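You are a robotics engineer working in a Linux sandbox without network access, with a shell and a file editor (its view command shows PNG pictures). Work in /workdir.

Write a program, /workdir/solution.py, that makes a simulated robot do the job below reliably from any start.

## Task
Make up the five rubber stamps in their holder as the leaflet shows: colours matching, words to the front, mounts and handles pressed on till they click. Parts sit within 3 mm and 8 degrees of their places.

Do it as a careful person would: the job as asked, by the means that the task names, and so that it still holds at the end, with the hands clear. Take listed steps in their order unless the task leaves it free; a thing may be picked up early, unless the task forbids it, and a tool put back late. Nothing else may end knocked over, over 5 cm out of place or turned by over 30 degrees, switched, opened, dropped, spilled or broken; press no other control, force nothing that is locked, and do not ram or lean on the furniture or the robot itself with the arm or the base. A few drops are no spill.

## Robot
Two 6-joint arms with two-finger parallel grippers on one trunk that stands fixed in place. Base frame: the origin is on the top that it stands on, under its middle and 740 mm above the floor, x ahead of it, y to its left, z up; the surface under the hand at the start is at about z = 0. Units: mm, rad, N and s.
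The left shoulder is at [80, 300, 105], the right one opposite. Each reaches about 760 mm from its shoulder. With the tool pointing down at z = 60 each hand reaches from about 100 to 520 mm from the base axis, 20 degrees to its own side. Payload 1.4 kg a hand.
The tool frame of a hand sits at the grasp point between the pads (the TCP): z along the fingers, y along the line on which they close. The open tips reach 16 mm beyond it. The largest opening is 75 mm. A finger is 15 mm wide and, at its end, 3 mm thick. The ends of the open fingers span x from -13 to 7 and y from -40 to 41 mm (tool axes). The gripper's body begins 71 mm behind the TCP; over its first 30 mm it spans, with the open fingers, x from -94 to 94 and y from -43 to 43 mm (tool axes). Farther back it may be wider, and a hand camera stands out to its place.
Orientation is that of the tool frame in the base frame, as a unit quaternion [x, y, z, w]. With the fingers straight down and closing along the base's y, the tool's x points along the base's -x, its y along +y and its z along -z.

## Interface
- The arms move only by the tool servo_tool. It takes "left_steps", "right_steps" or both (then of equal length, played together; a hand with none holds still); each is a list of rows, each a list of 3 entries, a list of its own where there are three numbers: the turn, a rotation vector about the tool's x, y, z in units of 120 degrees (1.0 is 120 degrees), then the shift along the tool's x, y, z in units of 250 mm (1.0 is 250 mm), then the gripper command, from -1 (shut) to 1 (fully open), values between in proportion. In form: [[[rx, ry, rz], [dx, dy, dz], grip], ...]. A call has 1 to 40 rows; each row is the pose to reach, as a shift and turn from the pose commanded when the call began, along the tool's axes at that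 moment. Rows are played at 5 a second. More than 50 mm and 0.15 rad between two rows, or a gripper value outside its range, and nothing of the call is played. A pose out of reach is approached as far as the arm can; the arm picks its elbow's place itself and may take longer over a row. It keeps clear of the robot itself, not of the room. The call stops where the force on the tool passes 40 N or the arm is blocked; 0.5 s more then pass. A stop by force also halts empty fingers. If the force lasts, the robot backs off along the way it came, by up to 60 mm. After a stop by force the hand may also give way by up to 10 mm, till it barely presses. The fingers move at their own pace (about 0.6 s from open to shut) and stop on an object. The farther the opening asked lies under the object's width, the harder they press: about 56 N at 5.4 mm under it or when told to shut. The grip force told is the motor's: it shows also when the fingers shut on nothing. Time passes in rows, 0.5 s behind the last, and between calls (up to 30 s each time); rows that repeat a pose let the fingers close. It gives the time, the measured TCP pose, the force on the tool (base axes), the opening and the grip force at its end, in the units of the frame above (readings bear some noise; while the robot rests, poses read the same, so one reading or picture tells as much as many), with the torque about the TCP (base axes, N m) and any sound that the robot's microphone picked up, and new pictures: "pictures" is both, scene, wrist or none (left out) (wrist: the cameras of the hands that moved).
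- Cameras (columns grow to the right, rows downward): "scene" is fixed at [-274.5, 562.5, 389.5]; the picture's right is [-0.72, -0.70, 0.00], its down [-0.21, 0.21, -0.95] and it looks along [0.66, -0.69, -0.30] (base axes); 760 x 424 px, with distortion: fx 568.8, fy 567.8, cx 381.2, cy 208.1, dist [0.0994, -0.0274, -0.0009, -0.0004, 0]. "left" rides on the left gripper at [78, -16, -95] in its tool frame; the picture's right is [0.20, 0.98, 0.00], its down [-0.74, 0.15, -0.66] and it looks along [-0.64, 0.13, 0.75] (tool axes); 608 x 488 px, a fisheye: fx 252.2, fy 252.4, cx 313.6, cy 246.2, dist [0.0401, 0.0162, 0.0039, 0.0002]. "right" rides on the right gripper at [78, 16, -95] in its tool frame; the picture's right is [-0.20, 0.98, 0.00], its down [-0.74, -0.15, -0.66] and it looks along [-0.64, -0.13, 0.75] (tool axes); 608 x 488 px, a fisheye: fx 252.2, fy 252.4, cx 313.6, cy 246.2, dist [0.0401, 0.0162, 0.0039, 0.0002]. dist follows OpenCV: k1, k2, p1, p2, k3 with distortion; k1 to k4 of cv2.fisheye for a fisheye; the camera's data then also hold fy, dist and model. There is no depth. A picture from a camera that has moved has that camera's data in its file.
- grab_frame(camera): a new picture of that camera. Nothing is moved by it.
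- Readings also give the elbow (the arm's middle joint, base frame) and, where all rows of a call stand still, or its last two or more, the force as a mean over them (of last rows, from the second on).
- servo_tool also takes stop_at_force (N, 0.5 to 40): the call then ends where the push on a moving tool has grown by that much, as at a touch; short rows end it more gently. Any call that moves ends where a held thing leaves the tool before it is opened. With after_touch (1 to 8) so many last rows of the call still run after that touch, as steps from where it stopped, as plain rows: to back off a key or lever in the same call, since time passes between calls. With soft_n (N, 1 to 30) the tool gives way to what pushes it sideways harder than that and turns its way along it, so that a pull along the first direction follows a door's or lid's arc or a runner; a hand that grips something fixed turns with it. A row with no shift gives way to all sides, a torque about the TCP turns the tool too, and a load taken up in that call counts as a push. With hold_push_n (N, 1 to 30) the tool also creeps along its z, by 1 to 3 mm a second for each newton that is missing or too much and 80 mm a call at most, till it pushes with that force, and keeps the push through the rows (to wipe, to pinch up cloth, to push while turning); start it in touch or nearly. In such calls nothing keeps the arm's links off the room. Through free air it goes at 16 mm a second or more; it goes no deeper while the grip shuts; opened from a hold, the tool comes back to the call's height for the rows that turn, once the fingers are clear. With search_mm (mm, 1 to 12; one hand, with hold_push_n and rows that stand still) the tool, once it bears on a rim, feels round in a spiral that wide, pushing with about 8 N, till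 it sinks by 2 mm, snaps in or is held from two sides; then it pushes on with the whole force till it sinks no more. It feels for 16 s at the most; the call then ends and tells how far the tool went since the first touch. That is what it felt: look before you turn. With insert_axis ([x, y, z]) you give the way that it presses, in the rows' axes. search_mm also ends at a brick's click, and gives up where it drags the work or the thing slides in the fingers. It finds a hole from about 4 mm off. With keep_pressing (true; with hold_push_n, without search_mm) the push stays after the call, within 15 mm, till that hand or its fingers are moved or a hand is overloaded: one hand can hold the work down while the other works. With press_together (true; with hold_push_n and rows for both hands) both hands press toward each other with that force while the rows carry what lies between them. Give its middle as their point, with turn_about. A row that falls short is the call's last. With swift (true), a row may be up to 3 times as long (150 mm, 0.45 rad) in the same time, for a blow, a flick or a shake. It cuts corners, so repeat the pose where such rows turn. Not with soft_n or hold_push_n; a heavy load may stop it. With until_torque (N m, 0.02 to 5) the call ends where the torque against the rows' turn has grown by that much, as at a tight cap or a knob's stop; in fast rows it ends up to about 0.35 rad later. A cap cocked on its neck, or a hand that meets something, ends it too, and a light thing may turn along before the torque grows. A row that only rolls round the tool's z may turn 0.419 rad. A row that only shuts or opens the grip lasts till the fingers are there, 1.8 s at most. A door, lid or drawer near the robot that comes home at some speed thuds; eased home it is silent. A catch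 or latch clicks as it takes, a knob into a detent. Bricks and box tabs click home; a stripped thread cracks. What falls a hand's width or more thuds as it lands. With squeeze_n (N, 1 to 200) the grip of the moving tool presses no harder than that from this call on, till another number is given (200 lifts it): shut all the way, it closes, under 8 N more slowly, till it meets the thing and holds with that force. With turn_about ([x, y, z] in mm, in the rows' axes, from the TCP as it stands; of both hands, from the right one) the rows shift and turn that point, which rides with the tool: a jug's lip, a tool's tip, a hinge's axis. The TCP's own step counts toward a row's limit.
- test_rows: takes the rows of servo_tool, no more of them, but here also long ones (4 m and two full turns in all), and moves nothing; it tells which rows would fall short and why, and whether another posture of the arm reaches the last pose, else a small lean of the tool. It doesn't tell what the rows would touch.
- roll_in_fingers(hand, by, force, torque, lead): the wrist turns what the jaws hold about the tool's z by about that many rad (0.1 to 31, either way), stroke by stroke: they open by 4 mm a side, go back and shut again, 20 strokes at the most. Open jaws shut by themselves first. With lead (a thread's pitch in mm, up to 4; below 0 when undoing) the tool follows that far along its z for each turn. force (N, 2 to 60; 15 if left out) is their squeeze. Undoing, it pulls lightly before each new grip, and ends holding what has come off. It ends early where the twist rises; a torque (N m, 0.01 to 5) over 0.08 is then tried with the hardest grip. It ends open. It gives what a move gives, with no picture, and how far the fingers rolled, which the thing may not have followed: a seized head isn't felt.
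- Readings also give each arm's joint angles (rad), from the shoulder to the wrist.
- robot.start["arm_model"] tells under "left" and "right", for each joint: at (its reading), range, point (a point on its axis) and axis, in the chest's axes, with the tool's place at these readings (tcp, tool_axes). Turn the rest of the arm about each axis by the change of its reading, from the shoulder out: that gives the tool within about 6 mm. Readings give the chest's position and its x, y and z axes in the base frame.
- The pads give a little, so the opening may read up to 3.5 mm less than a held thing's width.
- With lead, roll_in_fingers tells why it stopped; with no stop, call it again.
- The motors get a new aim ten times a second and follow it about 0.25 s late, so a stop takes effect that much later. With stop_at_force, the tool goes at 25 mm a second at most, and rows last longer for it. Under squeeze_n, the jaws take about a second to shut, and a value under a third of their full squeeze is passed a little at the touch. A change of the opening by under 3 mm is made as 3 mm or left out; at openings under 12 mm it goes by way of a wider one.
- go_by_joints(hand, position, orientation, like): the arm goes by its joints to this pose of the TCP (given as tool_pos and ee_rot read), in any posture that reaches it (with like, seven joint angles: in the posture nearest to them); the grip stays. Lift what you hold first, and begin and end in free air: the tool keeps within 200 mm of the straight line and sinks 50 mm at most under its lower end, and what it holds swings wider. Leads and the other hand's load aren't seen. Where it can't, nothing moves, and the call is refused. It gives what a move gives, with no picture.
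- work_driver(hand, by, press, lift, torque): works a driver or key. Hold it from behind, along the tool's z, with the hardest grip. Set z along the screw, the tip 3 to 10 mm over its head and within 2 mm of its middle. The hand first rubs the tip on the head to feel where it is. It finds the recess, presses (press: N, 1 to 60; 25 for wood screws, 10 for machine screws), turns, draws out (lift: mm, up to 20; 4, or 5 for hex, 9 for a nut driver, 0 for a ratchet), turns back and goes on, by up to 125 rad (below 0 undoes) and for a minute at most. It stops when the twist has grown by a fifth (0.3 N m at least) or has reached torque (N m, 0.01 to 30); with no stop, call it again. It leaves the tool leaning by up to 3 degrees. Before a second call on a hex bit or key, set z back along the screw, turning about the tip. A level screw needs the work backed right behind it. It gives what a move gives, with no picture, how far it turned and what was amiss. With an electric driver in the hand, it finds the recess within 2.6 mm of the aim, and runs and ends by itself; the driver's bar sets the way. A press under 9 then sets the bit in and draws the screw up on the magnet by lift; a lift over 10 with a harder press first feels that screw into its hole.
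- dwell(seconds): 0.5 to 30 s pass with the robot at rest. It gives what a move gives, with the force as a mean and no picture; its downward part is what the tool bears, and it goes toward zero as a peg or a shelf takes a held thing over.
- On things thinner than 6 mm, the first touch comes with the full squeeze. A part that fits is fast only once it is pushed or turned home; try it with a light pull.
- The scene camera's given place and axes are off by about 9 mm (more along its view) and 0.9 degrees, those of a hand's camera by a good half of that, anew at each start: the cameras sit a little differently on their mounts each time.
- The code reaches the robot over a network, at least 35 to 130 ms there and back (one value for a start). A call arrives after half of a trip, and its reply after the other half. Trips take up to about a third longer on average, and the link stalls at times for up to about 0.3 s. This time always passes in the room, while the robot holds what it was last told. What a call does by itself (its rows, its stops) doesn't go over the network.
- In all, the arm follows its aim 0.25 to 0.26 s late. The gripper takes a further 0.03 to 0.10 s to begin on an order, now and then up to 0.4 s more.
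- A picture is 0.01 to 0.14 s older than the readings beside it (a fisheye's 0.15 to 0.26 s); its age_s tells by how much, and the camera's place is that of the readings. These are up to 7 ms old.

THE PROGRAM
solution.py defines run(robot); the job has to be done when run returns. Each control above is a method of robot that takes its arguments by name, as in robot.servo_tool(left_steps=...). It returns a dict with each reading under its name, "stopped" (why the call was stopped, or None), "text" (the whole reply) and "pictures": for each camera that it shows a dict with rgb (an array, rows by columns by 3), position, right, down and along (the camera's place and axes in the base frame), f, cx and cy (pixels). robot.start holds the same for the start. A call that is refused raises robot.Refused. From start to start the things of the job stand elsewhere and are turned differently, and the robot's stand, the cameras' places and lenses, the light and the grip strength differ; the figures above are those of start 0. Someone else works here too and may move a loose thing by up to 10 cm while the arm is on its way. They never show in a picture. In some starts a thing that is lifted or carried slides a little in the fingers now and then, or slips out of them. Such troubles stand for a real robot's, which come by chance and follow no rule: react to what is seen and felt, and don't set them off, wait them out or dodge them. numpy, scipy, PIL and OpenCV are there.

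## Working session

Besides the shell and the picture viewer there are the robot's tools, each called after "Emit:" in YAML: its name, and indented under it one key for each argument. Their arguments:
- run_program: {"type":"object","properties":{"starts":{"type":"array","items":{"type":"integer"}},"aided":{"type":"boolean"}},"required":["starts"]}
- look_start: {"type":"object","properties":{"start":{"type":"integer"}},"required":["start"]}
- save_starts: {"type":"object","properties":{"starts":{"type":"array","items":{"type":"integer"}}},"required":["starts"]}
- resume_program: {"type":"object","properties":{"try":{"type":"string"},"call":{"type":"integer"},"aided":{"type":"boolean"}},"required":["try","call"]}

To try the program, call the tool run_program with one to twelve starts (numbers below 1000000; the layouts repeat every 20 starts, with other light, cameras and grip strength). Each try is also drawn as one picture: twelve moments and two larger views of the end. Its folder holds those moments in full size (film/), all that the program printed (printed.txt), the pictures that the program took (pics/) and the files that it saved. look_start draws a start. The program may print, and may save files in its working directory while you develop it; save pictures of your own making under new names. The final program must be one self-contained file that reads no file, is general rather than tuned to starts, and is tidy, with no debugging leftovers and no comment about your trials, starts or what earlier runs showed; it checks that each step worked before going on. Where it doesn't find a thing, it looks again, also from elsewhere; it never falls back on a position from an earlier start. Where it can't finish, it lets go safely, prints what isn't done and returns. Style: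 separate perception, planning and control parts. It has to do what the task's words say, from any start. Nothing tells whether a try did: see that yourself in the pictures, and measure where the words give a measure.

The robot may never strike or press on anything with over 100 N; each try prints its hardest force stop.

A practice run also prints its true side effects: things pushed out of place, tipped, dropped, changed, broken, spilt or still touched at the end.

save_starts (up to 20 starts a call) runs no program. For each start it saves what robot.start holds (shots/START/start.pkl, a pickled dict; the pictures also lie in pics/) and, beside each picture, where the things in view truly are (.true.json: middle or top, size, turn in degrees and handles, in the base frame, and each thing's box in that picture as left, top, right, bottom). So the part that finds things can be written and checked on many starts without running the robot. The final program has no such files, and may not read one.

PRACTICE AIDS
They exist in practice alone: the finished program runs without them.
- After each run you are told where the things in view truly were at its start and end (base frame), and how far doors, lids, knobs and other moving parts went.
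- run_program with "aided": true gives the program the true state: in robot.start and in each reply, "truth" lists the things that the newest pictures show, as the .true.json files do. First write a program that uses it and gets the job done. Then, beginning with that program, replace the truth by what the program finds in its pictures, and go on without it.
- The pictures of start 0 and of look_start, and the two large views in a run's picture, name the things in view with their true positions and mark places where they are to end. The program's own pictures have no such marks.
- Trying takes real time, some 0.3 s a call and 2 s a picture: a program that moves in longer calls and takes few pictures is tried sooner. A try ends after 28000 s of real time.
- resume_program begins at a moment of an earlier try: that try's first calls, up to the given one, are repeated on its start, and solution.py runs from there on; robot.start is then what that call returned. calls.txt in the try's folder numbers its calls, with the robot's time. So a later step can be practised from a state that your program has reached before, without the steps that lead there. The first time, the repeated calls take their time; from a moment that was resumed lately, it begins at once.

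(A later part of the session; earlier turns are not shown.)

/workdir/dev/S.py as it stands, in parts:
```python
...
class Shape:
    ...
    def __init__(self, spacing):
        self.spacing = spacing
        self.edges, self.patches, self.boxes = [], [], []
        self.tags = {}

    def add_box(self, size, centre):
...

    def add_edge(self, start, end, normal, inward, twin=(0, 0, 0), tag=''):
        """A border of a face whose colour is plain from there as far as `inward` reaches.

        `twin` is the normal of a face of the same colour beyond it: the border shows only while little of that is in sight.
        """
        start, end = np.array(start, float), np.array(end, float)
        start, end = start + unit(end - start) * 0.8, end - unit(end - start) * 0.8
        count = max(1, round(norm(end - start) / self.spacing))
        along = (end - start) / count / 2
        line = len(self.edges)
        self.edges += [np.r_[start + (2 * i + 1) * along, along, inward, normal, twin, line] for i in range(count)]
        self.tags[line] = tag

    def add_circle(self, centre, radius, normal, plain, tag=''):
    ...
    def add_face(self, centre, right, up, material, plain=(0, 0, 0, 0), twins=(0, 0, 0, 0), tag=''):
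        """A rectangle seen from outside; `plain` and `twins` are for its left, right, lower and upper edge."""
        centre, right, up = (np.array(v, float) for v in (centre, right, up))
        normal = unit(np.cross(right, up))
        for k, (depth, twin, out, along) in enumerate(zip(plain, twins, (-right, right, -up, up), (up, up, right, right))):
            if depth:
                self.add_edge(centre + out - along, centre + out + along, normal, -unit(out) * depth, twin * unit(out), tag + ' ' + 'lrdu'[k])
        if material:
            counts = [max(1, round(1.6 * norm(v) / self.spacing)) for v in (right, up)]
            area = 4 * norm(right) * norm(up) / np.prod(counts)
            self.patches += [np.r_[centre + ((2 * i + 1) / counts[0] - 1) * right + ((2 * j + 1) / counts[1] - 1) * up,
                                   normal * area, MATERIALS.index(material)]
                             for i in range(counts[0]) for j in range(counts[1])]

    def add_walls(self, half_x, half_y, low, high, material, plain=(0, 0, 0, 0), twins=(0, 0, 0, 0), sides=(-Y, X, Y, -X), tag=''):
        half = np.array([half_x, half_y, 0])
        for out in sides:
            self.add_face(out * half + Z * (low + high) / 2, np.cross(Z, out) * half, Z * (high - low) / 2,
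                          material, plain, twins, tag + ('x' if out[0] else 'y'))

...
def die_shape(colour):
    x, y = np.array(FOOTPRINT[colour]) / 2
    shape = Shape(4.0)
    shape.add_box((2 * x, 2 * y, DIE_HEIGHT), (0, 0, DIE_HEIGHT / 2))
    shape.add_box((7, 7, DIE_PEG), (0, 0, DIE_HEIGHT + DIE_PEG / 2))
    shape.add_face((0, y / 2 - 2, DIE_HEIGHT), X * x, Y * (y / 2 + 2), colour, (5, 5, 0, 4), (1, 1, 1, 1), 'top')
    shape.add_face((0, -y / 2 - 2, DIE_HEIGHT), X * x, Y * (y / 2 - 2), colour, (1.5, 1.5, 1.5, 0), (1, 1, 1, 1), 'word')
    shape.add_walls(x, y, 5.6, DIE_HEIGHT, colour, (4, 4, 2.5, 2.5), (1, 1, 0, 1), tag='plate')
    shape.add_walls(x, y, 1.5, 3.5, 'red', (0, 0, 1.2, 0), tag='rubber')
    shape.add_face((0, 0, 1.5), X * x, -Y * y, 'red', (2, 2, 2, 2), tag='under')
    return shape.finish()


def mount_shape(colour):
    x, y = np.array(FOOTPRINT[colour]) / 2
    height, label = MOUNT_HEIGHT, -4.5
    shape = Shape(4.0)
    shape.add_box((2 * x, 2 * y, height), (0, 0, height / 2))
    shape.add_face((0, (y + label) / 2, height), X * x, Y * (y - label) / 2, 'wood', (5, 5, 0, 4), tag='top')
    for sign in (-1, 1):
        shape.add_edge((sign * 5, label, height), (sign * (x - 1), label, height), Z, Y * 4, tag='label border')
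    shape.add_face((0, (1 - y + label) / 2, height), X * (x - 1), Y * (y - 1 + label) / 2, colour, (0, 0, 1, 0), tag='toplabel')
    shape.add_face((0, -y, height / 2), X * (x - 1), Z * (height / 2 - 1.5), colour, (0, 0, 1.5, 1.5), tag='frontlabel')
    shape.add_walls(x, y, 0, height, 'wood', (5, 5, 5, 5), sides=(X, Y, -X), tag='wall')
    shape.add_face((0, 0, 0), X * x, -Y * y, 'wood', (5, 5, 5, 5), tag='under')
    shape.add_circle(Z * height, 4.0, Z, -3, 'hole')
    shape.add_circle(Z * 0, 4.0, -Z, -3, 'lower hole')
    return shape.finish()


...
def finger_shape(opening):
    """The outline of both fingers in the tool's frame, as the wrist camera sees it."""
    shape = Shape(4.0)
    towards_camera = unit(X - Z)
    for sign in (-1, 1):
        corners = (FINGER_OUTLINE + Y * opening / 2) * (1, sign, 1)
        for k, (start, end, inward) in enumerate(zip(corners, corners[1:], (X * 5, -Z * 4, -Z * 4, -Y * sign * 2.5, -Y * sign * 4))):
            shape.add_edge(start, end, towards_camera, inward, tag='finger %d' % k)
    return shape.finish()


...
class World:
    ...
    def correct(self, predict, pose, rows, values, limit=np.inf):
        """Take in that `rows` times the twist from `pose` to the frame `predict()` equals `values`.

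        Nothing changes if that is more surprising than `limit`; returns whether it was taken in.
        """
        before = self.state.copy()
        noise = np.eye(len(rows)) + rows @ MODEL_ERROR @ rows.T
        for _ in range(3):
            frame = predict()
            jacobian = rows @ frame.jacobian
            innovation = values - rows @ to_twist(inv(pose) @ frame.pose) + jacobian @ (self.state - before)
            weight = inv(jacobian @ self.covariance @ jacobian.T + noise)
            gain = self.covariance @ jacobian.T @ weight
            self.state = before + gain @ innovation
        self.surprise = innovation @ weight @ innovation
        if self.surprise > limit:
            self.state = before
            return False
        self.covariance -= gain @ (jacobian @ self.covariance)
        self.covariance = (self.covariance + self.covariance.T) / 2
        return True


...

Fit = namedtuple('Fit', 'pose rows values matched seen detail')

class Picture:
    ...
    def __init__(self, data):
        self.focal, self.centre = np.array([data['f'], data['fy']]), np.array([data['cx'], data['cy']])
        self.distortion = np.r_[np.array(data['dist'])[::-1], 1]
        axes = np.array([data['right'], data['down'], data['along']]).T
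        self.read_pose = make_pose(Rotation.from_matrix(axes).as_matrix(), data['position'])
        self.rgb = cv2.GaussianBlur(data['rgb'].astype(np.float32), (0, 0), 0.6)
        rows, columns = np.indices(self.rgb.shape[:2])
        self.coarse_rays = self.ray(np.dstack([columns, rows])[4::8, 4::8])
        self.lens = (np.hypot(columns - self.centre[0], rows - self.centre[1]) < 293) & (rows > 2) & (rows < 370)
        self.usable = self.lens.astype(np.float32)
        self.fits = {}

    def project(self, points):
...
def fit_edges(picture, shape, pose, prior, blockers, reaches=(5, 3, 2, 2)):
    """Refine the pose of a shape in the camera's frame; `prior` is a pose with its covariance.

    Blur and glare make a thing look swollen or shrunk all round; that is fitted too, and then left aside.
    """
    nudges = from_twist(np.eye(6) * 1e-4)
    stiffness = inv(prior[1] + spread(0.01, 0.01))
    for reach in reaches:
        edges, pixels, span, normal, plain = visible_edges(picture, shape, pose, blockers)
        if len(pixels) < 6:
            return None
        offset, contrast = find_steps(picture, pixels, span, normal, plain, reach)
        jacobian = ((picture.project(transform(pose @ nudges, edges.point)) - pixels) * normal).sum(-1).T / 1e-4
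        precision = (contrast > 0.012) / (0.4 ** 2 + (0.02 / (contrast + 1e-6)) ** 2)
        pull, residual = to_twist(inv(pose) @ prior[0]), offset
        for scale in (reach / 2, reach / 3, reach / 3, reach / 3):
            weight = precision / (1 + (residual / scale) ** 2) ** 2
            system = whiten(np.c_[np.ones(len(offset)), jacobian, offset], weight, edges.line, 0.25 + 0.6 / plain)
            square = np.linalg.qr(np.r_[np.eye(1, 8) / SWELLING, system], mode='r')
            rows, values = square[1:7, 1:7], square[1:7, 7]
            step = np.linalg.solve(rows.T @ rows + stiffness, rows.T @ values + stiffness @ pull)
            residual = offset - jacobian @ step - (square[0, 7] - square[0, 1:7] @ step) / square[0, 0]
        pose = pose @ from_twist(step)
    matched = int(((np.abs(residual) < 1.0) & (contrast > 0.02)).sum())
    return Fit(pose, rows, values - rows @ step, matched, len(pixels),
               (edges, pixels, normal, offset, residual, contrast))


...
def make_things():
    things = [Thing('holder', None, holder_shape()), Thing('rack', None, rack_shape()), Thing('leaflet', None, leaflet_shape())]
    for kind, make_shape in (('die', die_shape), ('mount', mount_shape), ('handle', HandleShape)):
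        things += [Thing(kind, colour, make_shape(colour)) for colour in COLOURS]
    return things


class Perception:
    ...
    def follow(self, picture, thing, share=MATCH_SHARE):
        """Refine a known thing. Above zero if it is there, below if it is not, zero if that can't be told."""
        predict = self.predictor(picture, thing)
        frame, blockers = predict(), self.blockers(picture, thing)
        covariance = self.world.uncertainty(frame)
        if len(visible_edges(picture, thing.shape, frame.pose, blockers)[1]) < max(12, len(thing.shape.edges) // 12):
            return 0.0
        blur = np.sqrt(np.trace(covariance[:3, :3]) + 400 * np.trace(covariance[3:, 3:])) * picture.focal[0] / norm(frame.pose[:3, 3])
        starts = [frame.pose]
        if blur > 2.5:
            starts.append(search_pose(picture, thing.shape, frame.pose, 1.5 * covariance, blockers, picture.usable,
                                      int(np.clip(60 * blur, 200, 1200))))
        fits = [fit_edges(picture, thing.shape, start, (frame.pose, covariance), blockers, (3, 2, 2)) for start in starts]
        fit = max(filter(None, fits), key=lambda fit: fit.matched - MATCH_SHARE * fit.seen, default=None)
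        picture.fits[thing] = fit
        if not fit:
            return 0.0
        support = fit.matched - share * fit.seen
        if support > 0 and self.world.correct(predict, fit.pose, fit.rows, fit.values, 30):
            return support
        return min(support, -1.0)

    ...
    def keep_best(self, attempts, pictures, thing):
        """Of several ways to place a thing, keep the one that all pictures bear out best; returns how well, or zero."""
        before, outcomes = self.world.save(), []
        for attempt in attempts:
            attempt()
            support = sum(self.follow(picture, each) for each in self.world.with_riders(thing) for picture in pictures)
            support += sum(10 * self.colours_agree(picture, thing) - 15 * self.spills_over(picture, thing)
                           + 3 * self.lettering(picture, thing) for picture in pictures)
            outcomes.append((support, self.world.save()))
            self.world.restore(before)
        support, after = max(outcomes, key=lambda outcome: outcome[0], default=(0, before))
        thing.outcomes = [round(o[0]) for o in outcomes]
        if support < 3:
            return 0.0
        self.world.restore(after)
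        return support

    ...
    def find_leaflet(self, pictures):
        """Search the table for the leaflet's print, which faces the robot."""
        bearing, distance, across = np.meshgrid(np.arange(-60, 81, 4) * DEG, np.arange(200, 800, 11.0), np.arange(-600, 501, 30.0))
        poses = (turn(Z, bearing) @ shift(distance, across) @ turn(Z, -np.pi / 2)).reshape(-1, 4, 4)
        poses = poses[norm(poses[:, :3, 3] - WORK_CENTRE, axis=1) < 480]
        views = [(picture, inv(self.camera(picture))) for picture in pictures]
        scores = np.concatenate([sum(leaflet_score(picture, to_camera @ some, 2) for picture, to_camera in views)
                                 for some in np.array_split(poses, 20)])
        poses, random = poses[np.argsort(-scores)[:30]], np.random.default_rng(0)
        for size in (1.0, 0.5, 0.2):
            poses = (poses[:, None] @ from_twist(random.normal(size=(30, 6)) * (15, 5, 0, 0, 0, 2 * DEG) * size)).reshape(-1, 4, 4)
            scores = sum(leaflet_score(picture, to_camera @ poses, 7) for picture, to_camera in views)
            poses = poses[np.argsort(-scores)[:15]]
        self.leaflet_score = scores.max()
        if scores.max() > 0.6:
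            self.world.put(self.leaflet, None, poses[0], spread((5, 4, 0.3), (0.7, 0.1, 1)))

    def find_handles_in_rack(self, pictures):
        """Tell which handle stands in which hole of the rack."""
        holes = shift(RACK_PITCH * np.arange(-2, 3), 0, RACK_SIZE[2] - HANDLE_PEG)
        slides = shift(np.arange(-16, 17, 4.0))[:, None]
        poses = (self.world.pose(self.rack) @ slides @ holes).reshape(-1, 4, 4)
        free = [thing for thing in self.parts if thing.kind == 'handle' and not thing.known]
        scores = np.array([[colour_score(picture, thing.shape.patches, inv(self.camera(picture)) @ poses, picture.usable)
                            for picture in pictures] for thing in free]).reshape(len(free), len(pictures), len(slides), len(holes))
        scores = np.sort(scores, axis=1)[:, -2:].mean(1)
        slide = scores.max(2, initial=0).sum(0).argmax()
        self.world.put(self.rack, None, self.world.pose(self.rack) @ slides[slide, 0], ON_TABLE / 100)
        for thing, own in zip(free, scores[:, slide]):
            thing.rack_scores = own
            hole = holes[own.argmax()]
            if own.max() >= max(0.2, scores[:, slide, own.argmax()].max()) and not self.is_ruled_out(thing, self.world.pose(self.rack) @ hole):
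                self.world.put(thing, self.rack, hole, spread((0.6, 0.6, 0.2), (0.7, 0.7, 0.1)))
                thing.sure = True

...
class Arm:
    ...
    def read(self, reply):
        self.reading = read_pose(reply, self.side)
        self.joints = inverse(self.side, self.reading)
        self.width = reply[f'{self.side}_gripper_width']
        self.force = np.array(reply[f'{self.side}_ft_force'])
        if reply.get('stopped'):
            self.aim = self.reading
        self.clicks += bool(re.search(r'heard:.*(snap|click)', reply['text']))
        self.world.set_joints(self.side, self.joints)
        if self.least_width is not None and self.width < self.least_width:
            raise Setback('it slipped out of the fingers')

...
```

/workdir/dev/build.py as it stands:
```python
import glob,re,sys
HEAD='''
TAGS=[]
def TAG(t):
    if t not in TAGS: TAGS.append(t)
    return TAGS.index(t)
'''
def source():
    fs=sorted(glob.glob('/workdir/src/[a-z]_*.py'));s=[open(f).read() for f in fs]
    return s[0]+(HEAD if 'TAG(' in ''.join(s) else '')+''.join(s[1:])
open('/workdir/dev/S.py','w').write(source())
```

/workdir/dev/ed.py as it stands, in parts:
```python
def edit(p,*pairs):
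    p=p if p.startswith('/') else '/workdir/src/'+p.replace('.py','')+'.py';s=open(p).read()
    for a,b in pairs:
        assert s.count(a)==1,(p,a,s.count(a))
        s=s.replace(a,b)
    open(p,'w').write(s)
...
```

```bash
cd /workdir/dev && export OMP_NUM_THREADS=1 && python - <<'E'
import re
from ed import *
p='/workdir/src/b_shapes.py';s=open(p).read()
s=s.replace("        self.tags = {}\n","").replace("        self.tags[line] = tag\n","")
s=s.replace(", tag='')",")").replace(", tag + ' ' + 'lrdu'[k])",")").replace(", tag + ('x' if out[0] else 'y'))",")")
s=re.sub(r", tag='[^']*'( % k)?\)",")",s)
s=s.replace("(1, 1, 1, 1), 'top')","(1, 1, 1, 1))").replace("(1, 1, 1, 1), 'word')","(1, 1, 1, 1))").replace("-3, 'hole')","-3)").replace("-3, 'lower hole')","-3)")
s=s.replace("for k, (depth, twin, out, along) in enumerate(zip(plain, twins, (-right, right, -up, up), (up, up, right, right))):","for depth, twin, out, along in zip(plain, twins, (-right, right, -up, up), (up, up, right, right)):")
s=s.replace("for k, (start, end, inward) in enumerate(zip(corners, corners[1:], (X * 5, -Z * 4, -Z * 4, -Y * sign * 2.5, -Y * sign * 4))):","for start, end, inward in zip(corners, corners[1:], (X * 5, -Z * 4, -Z * 4, -Y * sign * 2.5, -Y * sign * 4)):")
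open(p,'w').write(s)
edit('e_vision',("'pose rows values matched seen detail'","'pose rows values matched seen'"),("        self.fits = {}\n",""),
("""matched, len(pixels),
               (edges, pixels, normal, offset, residual, contrast))""","matched, len(pixels))"))
edit('f_perception',("        picture.fits[thing] = fit\n",""),("        thing.outcomes = [round(o[0]) for o in outcomes]\n",""),("        self.leaflet_score = scores.max()\n",""),("            thing.rack_scores = own\n",""))
edit('d_world',("""        self.surprise = innovation @ weight @ innovation
        if self.surprise > limit:""","""        if innovation @ weight @ innovation > limit:"""))
edit('h_control',("        self.force = np.array(reply[f'{self.side}_ft_force'])\n",""))
open('build.py','w').write('''import glob,re,sys
def source():
    return ''.join(open(f).read() for f in sorted(glob.glob('/workdir/src/[a-z]_*.py')))
DEV=[("'pose rows values matched seen'","'pose rows values matched seen detail'"),
("matched, len(pixels))","matched, len(pixels), (edges, pixels, normal, offset, residual, contrast))"),
("        self.usable = self.lens.astype(np.float32)\\n","        self.usable = self.lens.astype(np.float32); self.fits = {}\\n"),
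("fit.seen, default=None)\\n","fit.seen, default=None); picture.fits[thing] = fit\\n"),
("default=(0, before))\\n","default=(0, before)); thing.outcomes = [round(o[0]) for o in outcomes]\\n"),
("        if scores.max() > 0.6:\\n","        self.leaflet_score = scores.max()\\n        if scores.max() > 0.6:\\n"),
("            hole = holes[own.argmax()]\\n","            hole = holes[own.argmax()]; thing.rack_scores = own\\n"),
("_gripper_width']\\n","_gripper_width']; self.force = np.array(reply[f'{self.side}_ft_force'])\\n")]
s=source()
if 'final' in sys.argv: open('/workdir/solution.py','w').write(s)
if 'stub' in sys.argv: open('/workdir/solution.py','w').write("import sys; sys.path.insert(0,'/workdir/dev')\\nfrom devrun import run\\n")
for a,b in DEV:
    assert s.count(a)==1,a
    s=s.replace(a,b)
open('/workdir/dev/S.py','w').write(s)
''')
E
python build.py final && cd .. && grep -n "tag" solution.py | grep -v stag; python -m pyflakes solution.py 2>&1 | head; python -c "import solution; solution.make_things()"; awk 'length>140' solution.py | wc -l; wc solution.py; cat src/g_planning.py
```

```text
python3.13: No module named pyflakes
8
  2477  15516 131119 solution.py
# ======================================================================================
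# Planning
# ======================================================================================

# Spheres round the links in their own frames, as x, y, z and radius.
LINK_SPHERES = {2: np.array([(0, 0, 0, 48), (55, 0, 55, 48), (120, 0, 60, 38), (180, 0, 60, 38)]),
                3: np.array([(5, 0, 5, 50), (35, 0, -45, 42), (72, 0, -70, 46)]), 4: np.array([(0, 0, 0, 52)])}
# What the robot keeps apart by itself, as capsules: the link that each rides on, its two ends and its radius.
# Link 6 is the tool and link 7 the table; the capsules of the right arm are given.
INNER_CAPSULES = np.array([
    (7, -3, 0, 0, 0, 0, 21, 46), (7, -10, 0, 50, -2, 0, 79, 26), (7, 11, 0, 61, -140, 0, 488, 10),
    (7, 67, -374, 37, 67, -221, 37, 29), (7, 67, 374, 37, 67, 221, 37, 29),
    (0, 18, 0, -5, 7, -5, -4, 41), (1, 4, -3, 32, -52, 0, 245, 34)], float)
OUTER_CAPSULES = np.array([
    (2, 58, 0, 60, 250, 0, 50, 42), (3, 85, -26, -62, 85, 13, -91, 20), (3, 5, 0, 5, 30, 0, -74, 32),
    (6, -10, 12, -122, 76, 10, -110, 14), (6, 83, 20, -105, 90, 21, -114, 19), (6, -86, -57, -75, -86, 57, -65, 17),
    *[(6, x0, sign * y0, z0, x1, sign * y1, z1, radius) for sign in (-1, 1) for x0, y0, z0, x1, y1, z1, radius
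      in ((4, 38, 10, 5, 60, -64, 11), (-7, 37, 6, -77, 58, -64, 13), (-6, 50, -63, -79, 50, -61, 22))]], float)
SELF_MARGIN = 7.0
FINGER_TIPS = np.array([(-7.3, 0, 16.6), (7.3, 0, 16.6)])
TIP_HEIGHT = 4.8
LEANS, MAX_LEAN = (0, 7, 14, 22, 30, 37, 44, -10, -20, -30, -37, -44), 54 * DEG
SEAT_DEPTH = {'die': POCKET_DEPTH, 'mount': DIE_PEG, 'handle': HANDLE_PEG}
PICK_RISE, HOVER = 14.0, 25.0
PICK_GAP, RELEASE_GAP = 14.0, 8.0
TRAVEL_FLOOR, TRAVEL_MARGIN = 18.0, 14.0
PRESS_FORCES = (18, 23, 27, 31)
STAGING_COST, RESTAGING_COST = 4.0, 25.0
ARM_COST = {'left': 1.5, 'right': 0.0}
PARKED = {'left': (5, 170, 195, 22), 'right': (-28, 220, 195, 22)}

# Grasps of a part: tool poses in the part's frame, the widths between the fingers, and how awkward they are.
Grasps = namedtuple('Grasps', 'hold width cost')
# A move of a part to a pose in the frame of `onto`, which is None for the table.
Transfer = namedtuple('Transfer', 'side hold width onto goal cost')


def other_side(side):
    return SIDES[side == SIDES[0]]


def polar_pose(side, bearing, radius, height, lean):
    """The tool pointing down and leaning outward, at a bearing in degrees from the arm's base."""
    return (shift(*ARM_BASE[side][:2]) @ turn(Z, np.multiply(bearing, DEG)) @ shift(radius, 0, height)
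            @ turn(Y, -np.multiply(lean, DEG)) @ DOWN)


def parked_joints(side):
    return inverse(side, polar_pose(side, *PARKED[side]))


def lean_cost(tool):
    return (tilt(tool @ DOWN) / (20 * DEG)) ** 2


def approach(tool, rise):
    """The poses on the way to a tool pose: hovering, straight above it, and there."""
    above = moved(tool, Z * rise)
    return np.stack([above @ shift(z=-HOVER), above, tool])


def hand_spheres(side):
    """Spheres round a shut hand in the tool's frame, and how each moves along y as the fingers open."""
    finger = []
    for z in (14.5, 8, 0, -10, -22, -35, -48, -60, -72):
        back = np.interp(z, (-72, -40, 13.4), (-80, -53.5, -7.25))
        thickness = np.interp(z, (-55, -46, -12.2, 15), (25, 21.5, 7.5, 2.6))
        finger += [(7.3, 0, z, 0), (7.3, thickness, z, 0), (back / 2, thickness / 2 + 1.3, z, 0), (back, 1.3, z, 0)]
    camera_y = camera_mount(side)[1, 3]
    body = [(x, y, -86, 15) for x in (-80, -55, -30, -8) for y in (-31, 0, 31)]
    body += [(84, camera_y, -104, 27), (50, camera_y, -108, 20), (15, 0, -112, 22), (-44, 0, -115, 36)]
    spheres = np.r_[finger, np.multiply(finger, (1, -1, 1, 1)), body]
    return spheres, np.repeat([0.5, -0.5, 0], (len(finger), len(finger), len(body)))


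def place_capsules(side, capsules, frames):
    """Capsules as both ends and the radius, where the links have these frames."""
    links = np.stack([*frames, np.broadcast_to(np.eye(4), frames[0].shape)], -3)[..., capsules[:, 0].astype(int), :, :]
    ends = transform(links, capsules[:, 1:7].reshape(-1, 2, 3) * (1, 1 if side == 'right' else -1, 1))
    return ends[..., 0, :], ends[..., 1, :], capsules[:, 7]


def capsule_gap(these, those):
    """The least distance between two sets of capsules."""
    (a, b), (c, d) = (end[..., None, :] for end in these[:2]), (end[..., None, :, :] for end in those[:2])
    u, v, w = b - a, d - c, a - c
    uu, uv, vv, uw, vw = ((p * q).sum(-1) for p, q in ((u, u), (u, v), (v, v), (u, w), (v, w)))
    s = np.clip((uv * vw - vv * uw) / (uu * vv - uv ** 2 + 1e-6), 0, 1)
    t = np.clip((uv * s + vw) / (vv + 1e-6), 0, 1)
    s = np.clip((uv * t - uw) / (uu + 1e-6), 0, 1)
    return (norm(w + u * s[..., None] - v * t[..., None], axis=-1) - these[2][:, None] - those[2]).min((-2, -1))


def self_gap(side, frames, outer=OUTER_CAPSULES):
    """How far the outer part of an arm is from its own inner part and from the robot's post."""
    return capsule_gap(place_capsules(side, outer, frames), place_capsules(side, INNER_CAPSULES, frames))


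def corner_points(shape):
    steps = np.array(np.meshgrid((-1, 0, 1), (-1, 0, 1), (-1, 1))).reshape(3, -1).T
    return np.concatenate([transform(box, steps * half) for box, half in shape.boxes])


class Clearance:
    """How far one arm, with what it carries, stays from everything else; the other arm is taken as parked."""

    def __init__(self, world, side, leave_out=(), other_joints=None):
        self.world, self.side = world, side
        load = [thing for thing in world.things if thing.known and thing.parent == side and thing not in leave_out]
        self.boxes = world.boxes([*leave_out, *load])
        self.hand, self.opens = hand_spheres(side)
        self.outer = OUTER_CAPSULES
        for thing in load:
            points = transform(world.local_pose(thing), corner_points(thing.shape))
            self.hand, self.opens = np.r_[self.hand, np.c_[points, 0 * points[:, 0]]], np.r_[self.opens, 0 * points[:, 0]]
            ends = transform(world.local_pose(thing), centre_of(thing.shape) + np.outer((-18, 18), Z if thing.kind == 'handle' else X))
            self.outer = np.r_[self.outer, [(6, *(ends * (1, 1 if side == 'right' else -1, 1)).ravel(), 28)]]
        other = other_side(side)
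        frames = world.true_frames(other, parked_joints(other) if other_joints is None else other_joints)
        self.other_arm = place_capsules(other, np.r_[INNER_CAPSULES[-2:], OUTER_CAPSULES], frames)

    def at(self, joints, opening):
        """For each row of readings, the distances to things and to the robot itself, and the height of the lowest point.

        The robot keeps clear of itself by its readings, so that distance is reckoned both ways.
        """
        frames = self.world.true_frames(self.side, joints)
        hand = self.hand[:, :3] + Y * (self.opens * np.reshape(opening, (-1, 1)))[..., None]
        radii = np.concatenate([self.hand[:, 3]] + [spheres[:, 3] for spheres in LINK_SPHERES.values()])
        points = np.concatenate([transform(frames[6], hand)] + [transform(frames[i], s[:, :3]) for i, s in LINK_SPHERES.items()], 1)
        own = [self_gap(self.side, link_frames(self.side, joints)) - SELF_MARGIN, self_gap(self.side, frames, self.outer),
               capsule_gap(place_capsules(self.side, self.outer, frames), self.other_arm) - SELF_MARGIN]
        own += [100 * norm((joints - barred) * (1, 1, 1, 0.5, 0.5, 0.2), axis=1) - 12 for barred in self.world.barred[self.side]]
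        things = (self.near(points[:, radii == 0], points[:, radii > 0], radii) - radii).min(1)
        return things, np.min(own, axis=0), (points[..., 2] - radii).min(1)

    def near(self, fine, coarse, radii):
        """Distances to the boxes, leaving out those that are far from all the points."""
        distances = np.zeros((len(fine), len(radii)))
        for points, columns, reach in ((fine, radii == 0, 30), (coarse, radii > 0, 80)):
            low, high = points.min((0, 1)) - reach, points.max((0, 1)) + reach
            close = [(box, half) for box, half in self.boxes
                     if (np.abs(box[:3, 3] - (low + high) / 2) < np.abs(box[:3, :3]) @ half + (high - low) / 2).all()]
            distances[:, columns] = Boxes(close).distance(points)
        return distances


def knob_grasps(pose):
    """Grasps round the knob of a handle, as tool poses with their widths and costs."""
    axis = pose[:3, 2]
    closings = turn(axis, np.arange(0, 360, 15) * DEG)[:, :3, :3] @ pose[:3, 0] if abs(axis[2]) > 0.9 else np.outer((-1, 1), np.cross(Z, axis))
    for closing, lean, (back, cost) in product(unit(closings), LEANS, ((7, 0), (12, 6))):
        tool = moved(pointing_down(closing) @ turn(Y, -lean * DEG) @ shift(z=-back), transform(pose, KNOB_MIDDLE))
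        yield moved(tool, Z * max(TIP_HEIGHT - transform(tool, FINGER_TIPS)[:, 2].min(), 0)), KNOB_WIDTH, cost + 20 * closing[2] ** 2


def block_grasps(part, pose):
    """The same for a die or mount. The fingertips have to stay over the holder when a die is in its pocket."""
    (box, half), axes, upright = part.shape.boxes[0], pose[:3, :3].T, pose[2, 2] > 0.9
    for k, sign in product(np.flatnonzero(np.abs(axes[:, 2]) < 0.6), (-1, 1)):
        straight = pointing_down(sign * axes[k])
        long, tall = sorted({0, 1, 2} - {k}, key=lambda i: abs(axes[i, 2]))
        # Heights of the fingertips over the part's lower face, and their costs.
        levels = [(TIP_HEIGHT, 0), (half[tall] - 3, 1), (2 * half[tall] - 6, 4)] if half[tall] > 6 else [(POCKET_DEPTH + 0.7, 0), (4, 0), (POCKET_DEPTH + 2.3, 30)]
        for lean, offset, skew_by, (level, cost) in product(LEANS, (0, -0.35, 0.35, -0.7, 0.7), (0, -18, 18), levels):
            if skew_by and (lean < 30 or not upright) or level < TIP_HEIGHT and upright and abs(lean) < 20:
                continue
            spot = transform(pose, box[:3, 3]) + axes[long] * offset * half[long]
            tool = moved(turn(Z, skew_by * DEG) @ straight @ turn(Y, -lean * DEG) @ shift(z=-11), spot)
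            tool[2, 3] += spot[2] - half[tall] + level - transform(tool, FINGER_TIPS)[:, 2].min()
            yield tool, 2 * half[k], cost + 0.05 * level + (offset * half[long] / 7) ** 2 + 12 * bool(skew_by) + 20 * axes[k, 2] ** 2


def pointing_down(closing):
    along = unit(np.cross(closing, -Z))
    return make_pose(np.c_[along, closing, np.cross(along, closing)])


def grasps_of(part, pose):
    """The ways to take a part that has this pose, with the fingers coming from above."""
    tools, widths, costs = map(np.array, zip(*(knob_grasps(pose) if part.kind == 'handle' else block_grasps(part, pose))))
    return Grasps(inv(pose) @ tools, widths, costs - costs.min())


class Search:
    """Where to try next for an opening that may lie a little off where it is seen."""

    STEP, CAPTURE, SCATTER = 0.2, 0.75, 0.6
    SPOTS = np.moveaxis(np.mgrid[-22:23, -22:23], 0, -1) * STEP

    def __init__(self, doubt):
        self.belief = (1 + (norm(self.SPOTS, axis=-1) / doubt) ** 2 / 4) ** -3

    def best(self):
        return self.SPOTS.reshape(-1, 2)[cv2.GaussianBlur(self.belief, (0, 0), self.SCATTER / self.STEP).argmax()]

    def rule_out(self, spot):
        self.belief *= 1 - 0.9 / (1 + (norm(self.SPOTS - spot, axis=-1) / self.CAPTURE) ** 6)


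class Planner:
    """Chooses grasps, places and paths in the world as it is known."""

    def __init__(self, world):
        self.world = world
        self.holder = world.things[0]
        self.stagings = Counter()

    def seat_of(self, part):
        """What a part belongs on, and its pose there."""
        if part.kind == 'die':
            return self.holder, shift(POCKET_X[part.colour], 0, HOLDER_SIZE[2] - POCKET_DEPTH)
        kind, height = ('die', DIE_HEIGHT) if part.kind == 'mount' else ('mount', MOUNT_HEIGHT - HANDLE_PEG)
        return next(thing for thing in self.world.things if (thing.kind, thing.colour) == (kind, part.colour)), shift(z=height)

    def seat_goals(self, part):
        """The same, with every way that the part may be turned there."""
        onto, seat = self.seat_of(part)
        return onto, seat @ turn(Z, np.arange(0, 360, 15 if part.kind == 'handle' else 360) * DEG)

    def is_at_seat(self, part):
        onto, seat = self.seat_of(part)
        return onto.known and part.known and sits_in(part, self.world.local_pose_in(part, onto), seat)

    # ---- how well an arm gets to a pose ----

    def reach_cost(self, side, tool, rise):
        """The cost of nearing the joints' limits and of leaning, which weighs more at a seat."""
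        if len(tool) > 1 and tool.size > 1e5:
            return np.concatenate([self.reach_cost(side, some, rise) for some in np.array_split(tool, 2)])
        room = joint_room(self.world.joints_for(side, approach(tool, rise))).min(0)
        cost = (np.maximum(0.25 - room, 0) / 0.09) ** 2 + lean_cost(tool) * (1 if rise == PICK_RISE else 3)
        return np.where(room > 0.04, cost, np.inf)

    def crowding_cost(self, clearance, tool, rise, opening):
        """For tool poses in reach, the cost of coming close to things on the way there."""
        cost = np.zeros(len(tool))
        for poses, width in zip(approach(tool, rise), (MAX_OPENING, opening, opening)):
            *gaps, height = clearance.at(self.world.joints_for(clearance.side, poses), np.minimum(width, MAX_OPENING))
            gap = np.minimum(*gaps)
            cost = np.maximum(cost, np.where((gap > 2) & (height > 3), (np.maximum(8 - gap, 0) / 2.5) ** 2, np.inf))
        return cost

    def pick_costs(self, side, part, pose, grasps):
        tools = pose @ grasps.hold
        cost = grasps.cost + self.reach_cost(side, tools, PICK_RISE)
        ok = np.isfinite(cost)
        if ok.any():
            cost[ok] += self.crowding_cost(Clearance(self.world, side, [part]), tools[ok], PICK_RISE, grasps.width[ok] + PICK_GAP)
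        return cost

    def place_cost(self, clearance, part, onto, goal, hold, width):
        """The cost of putting a part down with one grasp."""
        tool, rise = (self.world.pose(onto) @ goal @ hold)[None], self.rise(part, onto)
        cost = self.reach_cost(clearance.side, tool, rise)[0]
        if np.isfinite(cost):
            lift = 0 if onto is None else 8
            cost += self.crowding_cost(clearance, moved(tool, Z * lift), rise - lift, width + RELEASE_GAP)[0]
            tips = transform(goal @ hold, FINGER_TIPS)[:, 2].min() - goal[2, 3]
            if onto is self.holder and tips < POCKET_DEPTH or onto in self.world.things[3:] and not self.can_press(clearance.side, tool[0]):
                return np.inf
        return cost

    def can_press(self, side, tool):
        """Whether the arm may be aimed as far beyond a tool pose as the hardest press asks."""
        joints = self.world.joints_for(side, tool)
        joints = joints + PRESS_FORCES[-1] * give_under_load(link_frames(side, joints), tool[:3, 3])
        return joint_room(joints) > 0.02 and self_gap(side, link_frames(side, joints)) > SELF_MARGIN

    @staticmethod
    def rise(part, onto):
        return PICK_RISE if onto is None else SEAT_DEPTH[part.kind] + 10

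    # ---- moving a part ----

    def cheapest(self, part, grasps, costs, onto, goals, goal_costs):
        """The best pair of a grasp and a goal; `costs` holds those of the grasps for each arm."""
        best = None
        for side, cost in costs.items() if len(goals) else ():
            ok = np.isfinite(cost) & (tilt(self.world.pose(onto) @ goals[0] @ grasps.hold @ DOWN) < MAX_LEAN)
            if onto is None:
                ok &= transform(goals[0] @ grasps.hold, FINGER_TIPS)[..., 2].min(1) > 3
            if not ok.any():
                continue
            own, cost = select(select(grasps, ok), np.argsort(cost[ok])[:300]), np.sort(cost[ok])[:300]
            clearance, base = Clearance(self.world, side, [part]), cost + goal_costs[:, None]
            total = base + self.reach_cost(side, (self.world.pose(onto) @ goals)[:, None] @ own.hold, self.rise(part, onto))
            for _ in range(min(30 * len(cost), 200)):
                i, k = np.unravel_index(total.argmin(), total.shape)
                if total[i, k] >= (best.cost if best else np.inf):
                    break
                total[i, k] = np.inf
                full = base[i, k] + self.place_cost(clearance, part, onto, goals[i], own.hold[k], own.width[k])
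                if full < (best.cost if best else np.inf):
                    best = Transfer(side, own.hold[k], own.width[k], onto, goals[i], full)
        return best

    def to_seat(self, part, grasps, costs):
        onto, goals = self.seat_goals(part)
        return self.cheapest(part, grasps, {side: cost + grasps.cost for side, cost in costs.items()}, onto, goals, np.zeros(len(goals)))

    def free_places(self, part):
        """Level poses on bare table, within the outline of the arms' bases and the things on it, and their costs."""
        others = [thing for thing in self.world.things if thing.known and thing is not part]
        corners = [self.world.pose(thing)[:2, 3] for thing in others] + [base[:2] for base in ARM_BASE.values()]
        spots = np.array([(x, y, 0.0) for x in range(130, 480, 28) for y in range(-560, 300, 28)])
        room = Boxes(self.world.boxes([part])).distance(spots + 10 * Z)
        keep = (Delaunay(corners).find_simplex(spots[:, :2]) >= 0) & (room > 48)
        costs = (np.maximum(80 - room, 0) / 20) ** 2 + sum(norm(spots - self.world.middle(thing), axis=1) for thing in (part, self.holder) if thing.known) / 400
        best = np.flatnonzero(keep)[np.argsort(costs[keep])[:60]]
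        places = make_pose(position=spots[best])[:, None] @ turn(Z, np.arange(0, 360, 30) * DEG)
        return places.reshape(-1, 4, 4), np.repeat(costs[best], 12) + STAGING_COST

    def to_table(self, part, grasps, costs):
        """The best place to set a part down so that it can be taken to its seat from there."""
        places, cost = self.free_places(part)
        goals = places @ resting_poses(part.kind, part.colour)[0]
        return self.cheapest(part, grasps, costs, None, goals, cost + self.onward_costs(part, goals))

    def tip_over(self, part, grasps, costs):
        """The best way to stand a part on an edge, as near to its usual way up as the hand can lean, to drop back from there."""
        (places, place_costs), best = self.free_places(part), None
        # A hand can lean farthest at a middling distance from its arm's base.
        place_costs += np.min([((norm(places[:, :2, 3] - base[:2], axis=1) - 380) / 80) ** 2 for base in ARM_BASE.values()], axis=0)
        poses = (turn(Y, -np.array(LEANS) * DEG) @ DOWN)[:, None] @ inv(grasps.hold)
        poses = moved(poses, -transform(poses, centre_of(part.shape)[None])[..., 0, :])
        poses = moved(poses, -Z * transform(poses, corner_points(part.shape))[..., 2:].min(-2))
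        left_over = np.abs(tilt(poses) - tilt(resting_poses(part.kind, part.colour)[0])) / DEG
        left_over[transform(poses @ grasps.hold, FINGER_TIPS)[..., 2].min(-1) < 3.5] = np.inf
        options = [(total[k], side, pose[k], k) for side, cost in costs.items()
                   for pose, total in zip(poses, cost + 20 + np.maximum(left_over, 30)) for k in np.argsort(total)[:4]]
        for total, side, pose, k in sorted(options, key=lambda option: option[0]):
            if total + place_costs.min(initial=np.inf) >= (best.cost if best else np.inf):
                break
            found = self.cheapest(part, select(grasps, [k]), {side: np.array([total])}, None, places @ pose, place_costs)
            best = min(filter(None, (best, found)), key=lambda transfer: transfer.cost, default=None)
        return best

    def out_of_hand(self, part, width):
        """A pose to leave the part in the hand in, or None."""
        grasps = Grasps(inv(self.world.local_pose(part))[None], np.array([width]), np.zeros(1))
        costs = {part.parent: np.zeros(1)}
        transfer = self.holder.known and self.to_table(part, grasps, costs) or self.tip_over(part, grasps, costs)
        return transfer and transfer.goal

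    def onward_costs(self, part, poses):
        """Roughly what it will cost to take a part from each of these poses to its seat."""
        grasps = grasps_of(part, resting_poses(part.kind, part.colour)[0])
        onto, goals = self.seat_goals(part)
        costs = np.full(len(poses), 60.0)
        for side in SIDES:
            tools = (self.world.pose(onto) @ goals)[:, None] @ grasps.hold
            there = 2 * grasps.cost + self.reach_cost(side, tools, self.rise(part, onto)).min(0) + ARM_COST[side]
            best = np.argsort(there)[:16]
            costs = np.minimum(costs, (there[best] + self.reach_cost(side, poses[:, None] @ grasps.hold[best], PICK_RISE)).min(1))
        return costs

    def transfer(self, part):
        """The next move for a part that lies somewhere: to its seat, or to a better place first."""
        pose = self.world.pose(part)
        grasps = grasps_of(part, pose)
        costs = {side: self.pick_costs(side, part, pose, grasps) + ARM_COST[side] for side in SIDES}
        direct = self.to_seat(part, grasps, costs)
        reluctance = RESTAGING_COST * self.stagings[part]
        if direct and direct.cost < STAGING_COST + 2 + reluctance:
            return direct
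        staged = self.to_table(part, grasps, costs)
        if direct and not (staged and staged.cost + reluctance < direct.cost):
            return direct
        return staged or self.tip_over(part, grasps, costs)

    def in_place(self, part):
        """The best grasp to press on a part where it is, or None."""
        pose = self.world.pose(part)
        grasps = grasps_of(part, pose)
        costs = {side: self.pick_costs(side, part, pose, grasps) + 2 * (grasps.cost + lean_cost(pose @ grasps.hold)) for side in SIDES}
        options = (Transfer(side, grasps.hold[i], grasps.width[i], None, None, cost[i] + ARM_COST[side])
                   for side, cost in costs.items() for i in np.flatnonzero(np.isfinite(cost)))
        return next((grasp for grasp in sorted(options, key=lambda grasp: grasp.cost) if self.can_press(grasp.side, pose @ grasp.hold)), None)

    # ---- moving an empty hand ----

    def viewpoint(self, spot, leave_out, tried):
        """An arm and a tool pose for a close, open look at a spot, away from the eyes already tried."""
        blockers, options = Boxes(self.world.boxes(leave_out)), []
        around = spot + np.array([(0, 0, 0), (18, 0, 0), (-18, 0, 0), (0, 18, 0), (0, -18, 0)])
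        for side in SIDES:
            bearing = np.arctan2(*(spot - ARM_BASE[side])[1::-1])
            swing, lean, distance = (grid.ravel() for grid in np.meshgrid((0, -35, 35, -70, 70), (0, 14, 28, 40), (175, 215, 270, 340)))
            turns = turn(Z, bearing + swing * DEG) @ turn(Y, -lean * DEG) @ DOWN
            eyes = spot - distance[:, None] * (turns[:, :3, :3] @ unit(np.array([-0.36, 0, 0.93])))
            tools = make_pose(position=eyes) @ turns @ shift(*-camera_mount(side)[:3, 3])
            joints = self.world.joints_for(side, tools)
            ok = (joint_room(joints) > 0.08) & (joints[:, 2] > 0.68)
            if ok.any():
                gap, own_gap, height = Clearance(self.world, side).at(joints[ok], MAX_OPENING)
                ok[ok] = (gap > 18) & (own_gap > 12) & (height > 40)
            for i in np.flatnonzero(ok):
                cost = distance[i] + 1.5 * lean[i] + 0.3 * abs(swing[i]) + 20 * (side == 'left') + 300 * blockers.hide(eyes[i], around).mean()
                options.append((cost + sum(max(0, 300 - 2.5 * norm(eyes[i] - eye)) for eye in tried), side, tools[i]))
        return min(options, key=lambda option: option[0])[1:] if options else None

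    def route(self, side, goal, opening):
        """Readings of the joints that lead to the goal by straight moves with room to spare, or None."""
        ends = np.array([self.world.joints[side], goal])
        raised = []
        for joints in (*ends, ends.mean(0)):
            tool, outward = self.world.true_frames(side, joints)[-1], turn(Z, joints[0])[:3, 0]
            for rise, inward, lean in product((15, 35, 60, 95), (0, 45), (0, 15)):
                turned = turn(np.cross(outward, Z), lean * DEG) @ tool
                raised.append(make_pose(turned[:3, :3], tool[:3, 3] + Z * rise - outward * inward))
        bearing, radius, height = (grid.ravel() for grid in np.meshgrid(np.arange(-140, 141, 20), (200, 310), (130, 190)))
        ring = inverse(side, polar_pose(side, bearing, radius, height, 20))
        ring[:, 5] = ends[:, 5].mean()
        vias = np.r_[self.world.joints_for(side, np.array(raised)), ring]
        vias = vias[joint_room(vias) > 0.05]
        clearance = Clearance(self.world, side, (), self.world.joints[other_side(side)])

        def spare(joints):
            gap, own_gap, lowest = clearance.at(joints, opening)
            return np.min([gap, own_gap + TRAVEL_MARGIN - 3, lowest - TRAVEL_FLOOR], axis=0)

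        def is_clear(start, end):
            joints = np.linspace(start, end, int(np.abs(end - start).sum() / 0.035) + 2)
            away = cdist(forward(side, joints)[:, :3, 3], places[:2])
            return (spare(joints) > np.minimum((at_ends - 1 + 0.1 * away).min(1), TRAVEL_MARGIN)).all()

        nodes = np.r_[ends, vias[spare(vias) > TRAVEL_MARGIN]]
        places, at_ends = forward(side, nodes)[:, :3, 3], spare(ends)
        lengths, checked = cdist(places, places) + 40 * cdist(nodes, nodes) + 30, set()
        while True:
            before = dijkstra(lengths, indices=1, return_predecessors=True)[1]
            if before[0] < 0:
                return None
            path = [0]
            while path[-1] != 1:
                path.append(before[path[-1]])
            for a, b in zip(path, path[1:]):
                if (a, b) not in checked and not is_clear(nodes[a], nodes[b]):
                    lengths[a, b] = lengths[b, a] = np.inf
                    break
                checked.add((a, b))
            else:
                return nodes[path[1:]]
```

Emit:
run_program:
  starts: [60,61]

```text
start 60: the program ran to its end; ended at 1441 s after 832 calls; force stops 0; side effects: none; picture: runs/025_start60/film.png
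truly, at the start (base frame, mm): stamp holder middle [271.0, -198.0, 10.0], turned -79.0 degrees; blue stamp die middle [309.0, 81.0, 8.0], turned -158.0 degrees; red stamp die middle [294.0, 266.0, 8.0], turned -77.0 degrees; green stamp die middle [417.0, 156.0, 8.0], turned 70.0 degrees; yellow stamp die middle [530.0, 87.0, 8.0], turned 134.0 degrees; white stamp die middle [166.0, 36.0, 8.0], turned 140.0 degrees; received stamp mount middle [480.0, -498.0, 9.0], turned -151.0 degrees; blue stamp handle middle [434.0, -303.0, 35.0], turned -98.0 degrees; urgent stamp mount middle [452.0, -612.0, 9.0], turned -113.0 degrees; red stamp handle middle [458.0, -19.0, 11.0], turned 113.0 degrees; copy stamp mount middle [334.0, -483.0, 9.0], turned 118.0 degrees; green stamp handle middle [425.0, -364.0, 35.0], turned -98.0 degrees; paid stamp mount middle [396.0, -439.0, 9.0], turned -102.0 degrees; yellow stamp handle middle [450.0, -180.0, 35.0], turned -98.0 degrees; void stamp mount middle [216.0, -471.0, 9.0], turned -68.0 degrees; white stamp handle middle [442.0, -241.0, 35.0], turned -98.0 degrees
truly, at the end (base frame, mm): stamp holder middle [271.0, -198.0, 10.0], turned -79.0 degrees; blue stamp die middle [247.0, -73.0, 24.0], turned -79.0 degrees; red stamp die middle [261.0, -146.0, 24.0], turned -79.0 degrees; green stamp die middle [275.0, -213.0, 24.0], turned -79.0 degrees; yellow stamp die middle [286.0, -275.0, 24.0], turned -79.0 degrees; white stamp die middle [297.0, -333.0, 24.0], turned -79.0 degrees; received stamp mount middle [247.0, -73.0, 35.0], turned -79.0 degrees; blue stamp handle middle [247.0, -73.0, 63.0], turned -80.0 degrees; urgent stamp mount middle [261.0, -146.0, 35.0], turned -78.0 degrees; red stamp handle middle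 [261.0, -146.0, 63.0], turned -85.0 degrees; copy stamp mount middle [275.0, -213.0, 35.0], turned -79.0 degrees; green stamp handle middle [275.0, -213.0, 63.0], turned 42.0 degrees; paid stamp mount middle [286.0, -275.0, 35.0], turned -79.0 degrees; yellow stamp handle middle [286.0, -275.0, 63.0], turned -109.0 degrees; void stamp mount middle [297.0, -333.0, 35.0], turned -78.0 degrees; white stamp handle middle [297.0, -333.0, 63.0], turned -109.0 degrees
red handle: it does not go in
All five stamps are made up.

start 61: the program ran to its end; ended at 1284 s after 773 calls; force stops 0; side effects: none; picture: runs/025_start61/film.png
truly, at the start (base frame, mm): stamp holder middle [278.0, -125.0, 10.0], turned -44.0 degrees; blue stamp die middle [71.0, 161.0, 8.0], turned 164.0 degrees; red stamp die middle [153.0, -158.0, 8.0], turned 45.0 degrees; green stamp die middle [360.0, 64.0, 8.0], turned 122.0 degrees; yellow stamp die middle [185.0, 75.0, 8.0], turned 139.0 degrees; white stamp die middle [291.0, 213.0, 8.0], turned 5.0 degrees; received stamp mount middle [587.0, -197.0, 9.0], turned -53.0 degrees; blue stamp handle middle [406.0, -77.0, 35.0], turned -46.0 degrees; urgent stamp mount middle [657.0, -321.0, 9.0], turned -63.0 degrees; red stamp handle middle [277.0, 57.0, 35.0], turned -46.0 degrees; copy stamp mount middle [479.0, -391.0, 9.0], turned -16.0 degrees; green stamp handle middle [449.0, -121.0, 35.0], turned -46.0 degrees; paid stamp mount middle [475.0, -253.0, 9.0], turned -111.0 degrees; yellow stamp handle middle [320.0, 12.0, 35.0], turned -46.0 degrees; void stamp mount middle [532.0, -500.0, 9.0], turned -29.0 degrees; white stamp handle middle [363.0, -32.0, 35.0], turned -46.0 degrees
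truly, at the end (base frame, mm): stamp holder middle [278.0, -125.0, 10.0], turned -44.0 degrees; blue stamp die middle [186.0, -36.0, 24.0], turned -44.0 degrees; red stamp die middle [240.0, -89.0, 24.0], turned -44.0 degrees; green stamp die middle [289.0, -137.0, 24.0], turned -44.0 degrees; yellow stamp die middle [335.0, -181.0, 24.0], turned -44.0 degrees; white stamp die middle [377.0, -220.0, 24.0], turned -44.0 degrees; received stamp mount middle [186.0, -36.0, 35.0], turned -44.0 degrees; blue stamp handle middle [186.0, -36.0, 63.0], turned -165.0 degrees; urgent stamp mount middle [240.0, -89.0, 35.0], turned -45.0 degrees; red stamp handle middle [240.0, -89.0, 63.0], turned -45.0 degrees; copy stamp mount middle [289.0, -137.0, 35.0], turned -44.0 degrees; green stamp handle middle [289.0, -137.0, 63.0], turned -59.0 degrees; paid stamp mount middle [335.0, -181.0, 35.0], turned -44.0 degrees; yellow stamp handle middle [335.0, -181.0, 63.0], turned 136.0 degrees; void stamp mount middle [377.0, -220.0, 35.0], turned -45.0 degrees; white stamp handle middle [377.0, -220.0, 63.0], turned -104.0 degrees
All five stamps are made up.
```

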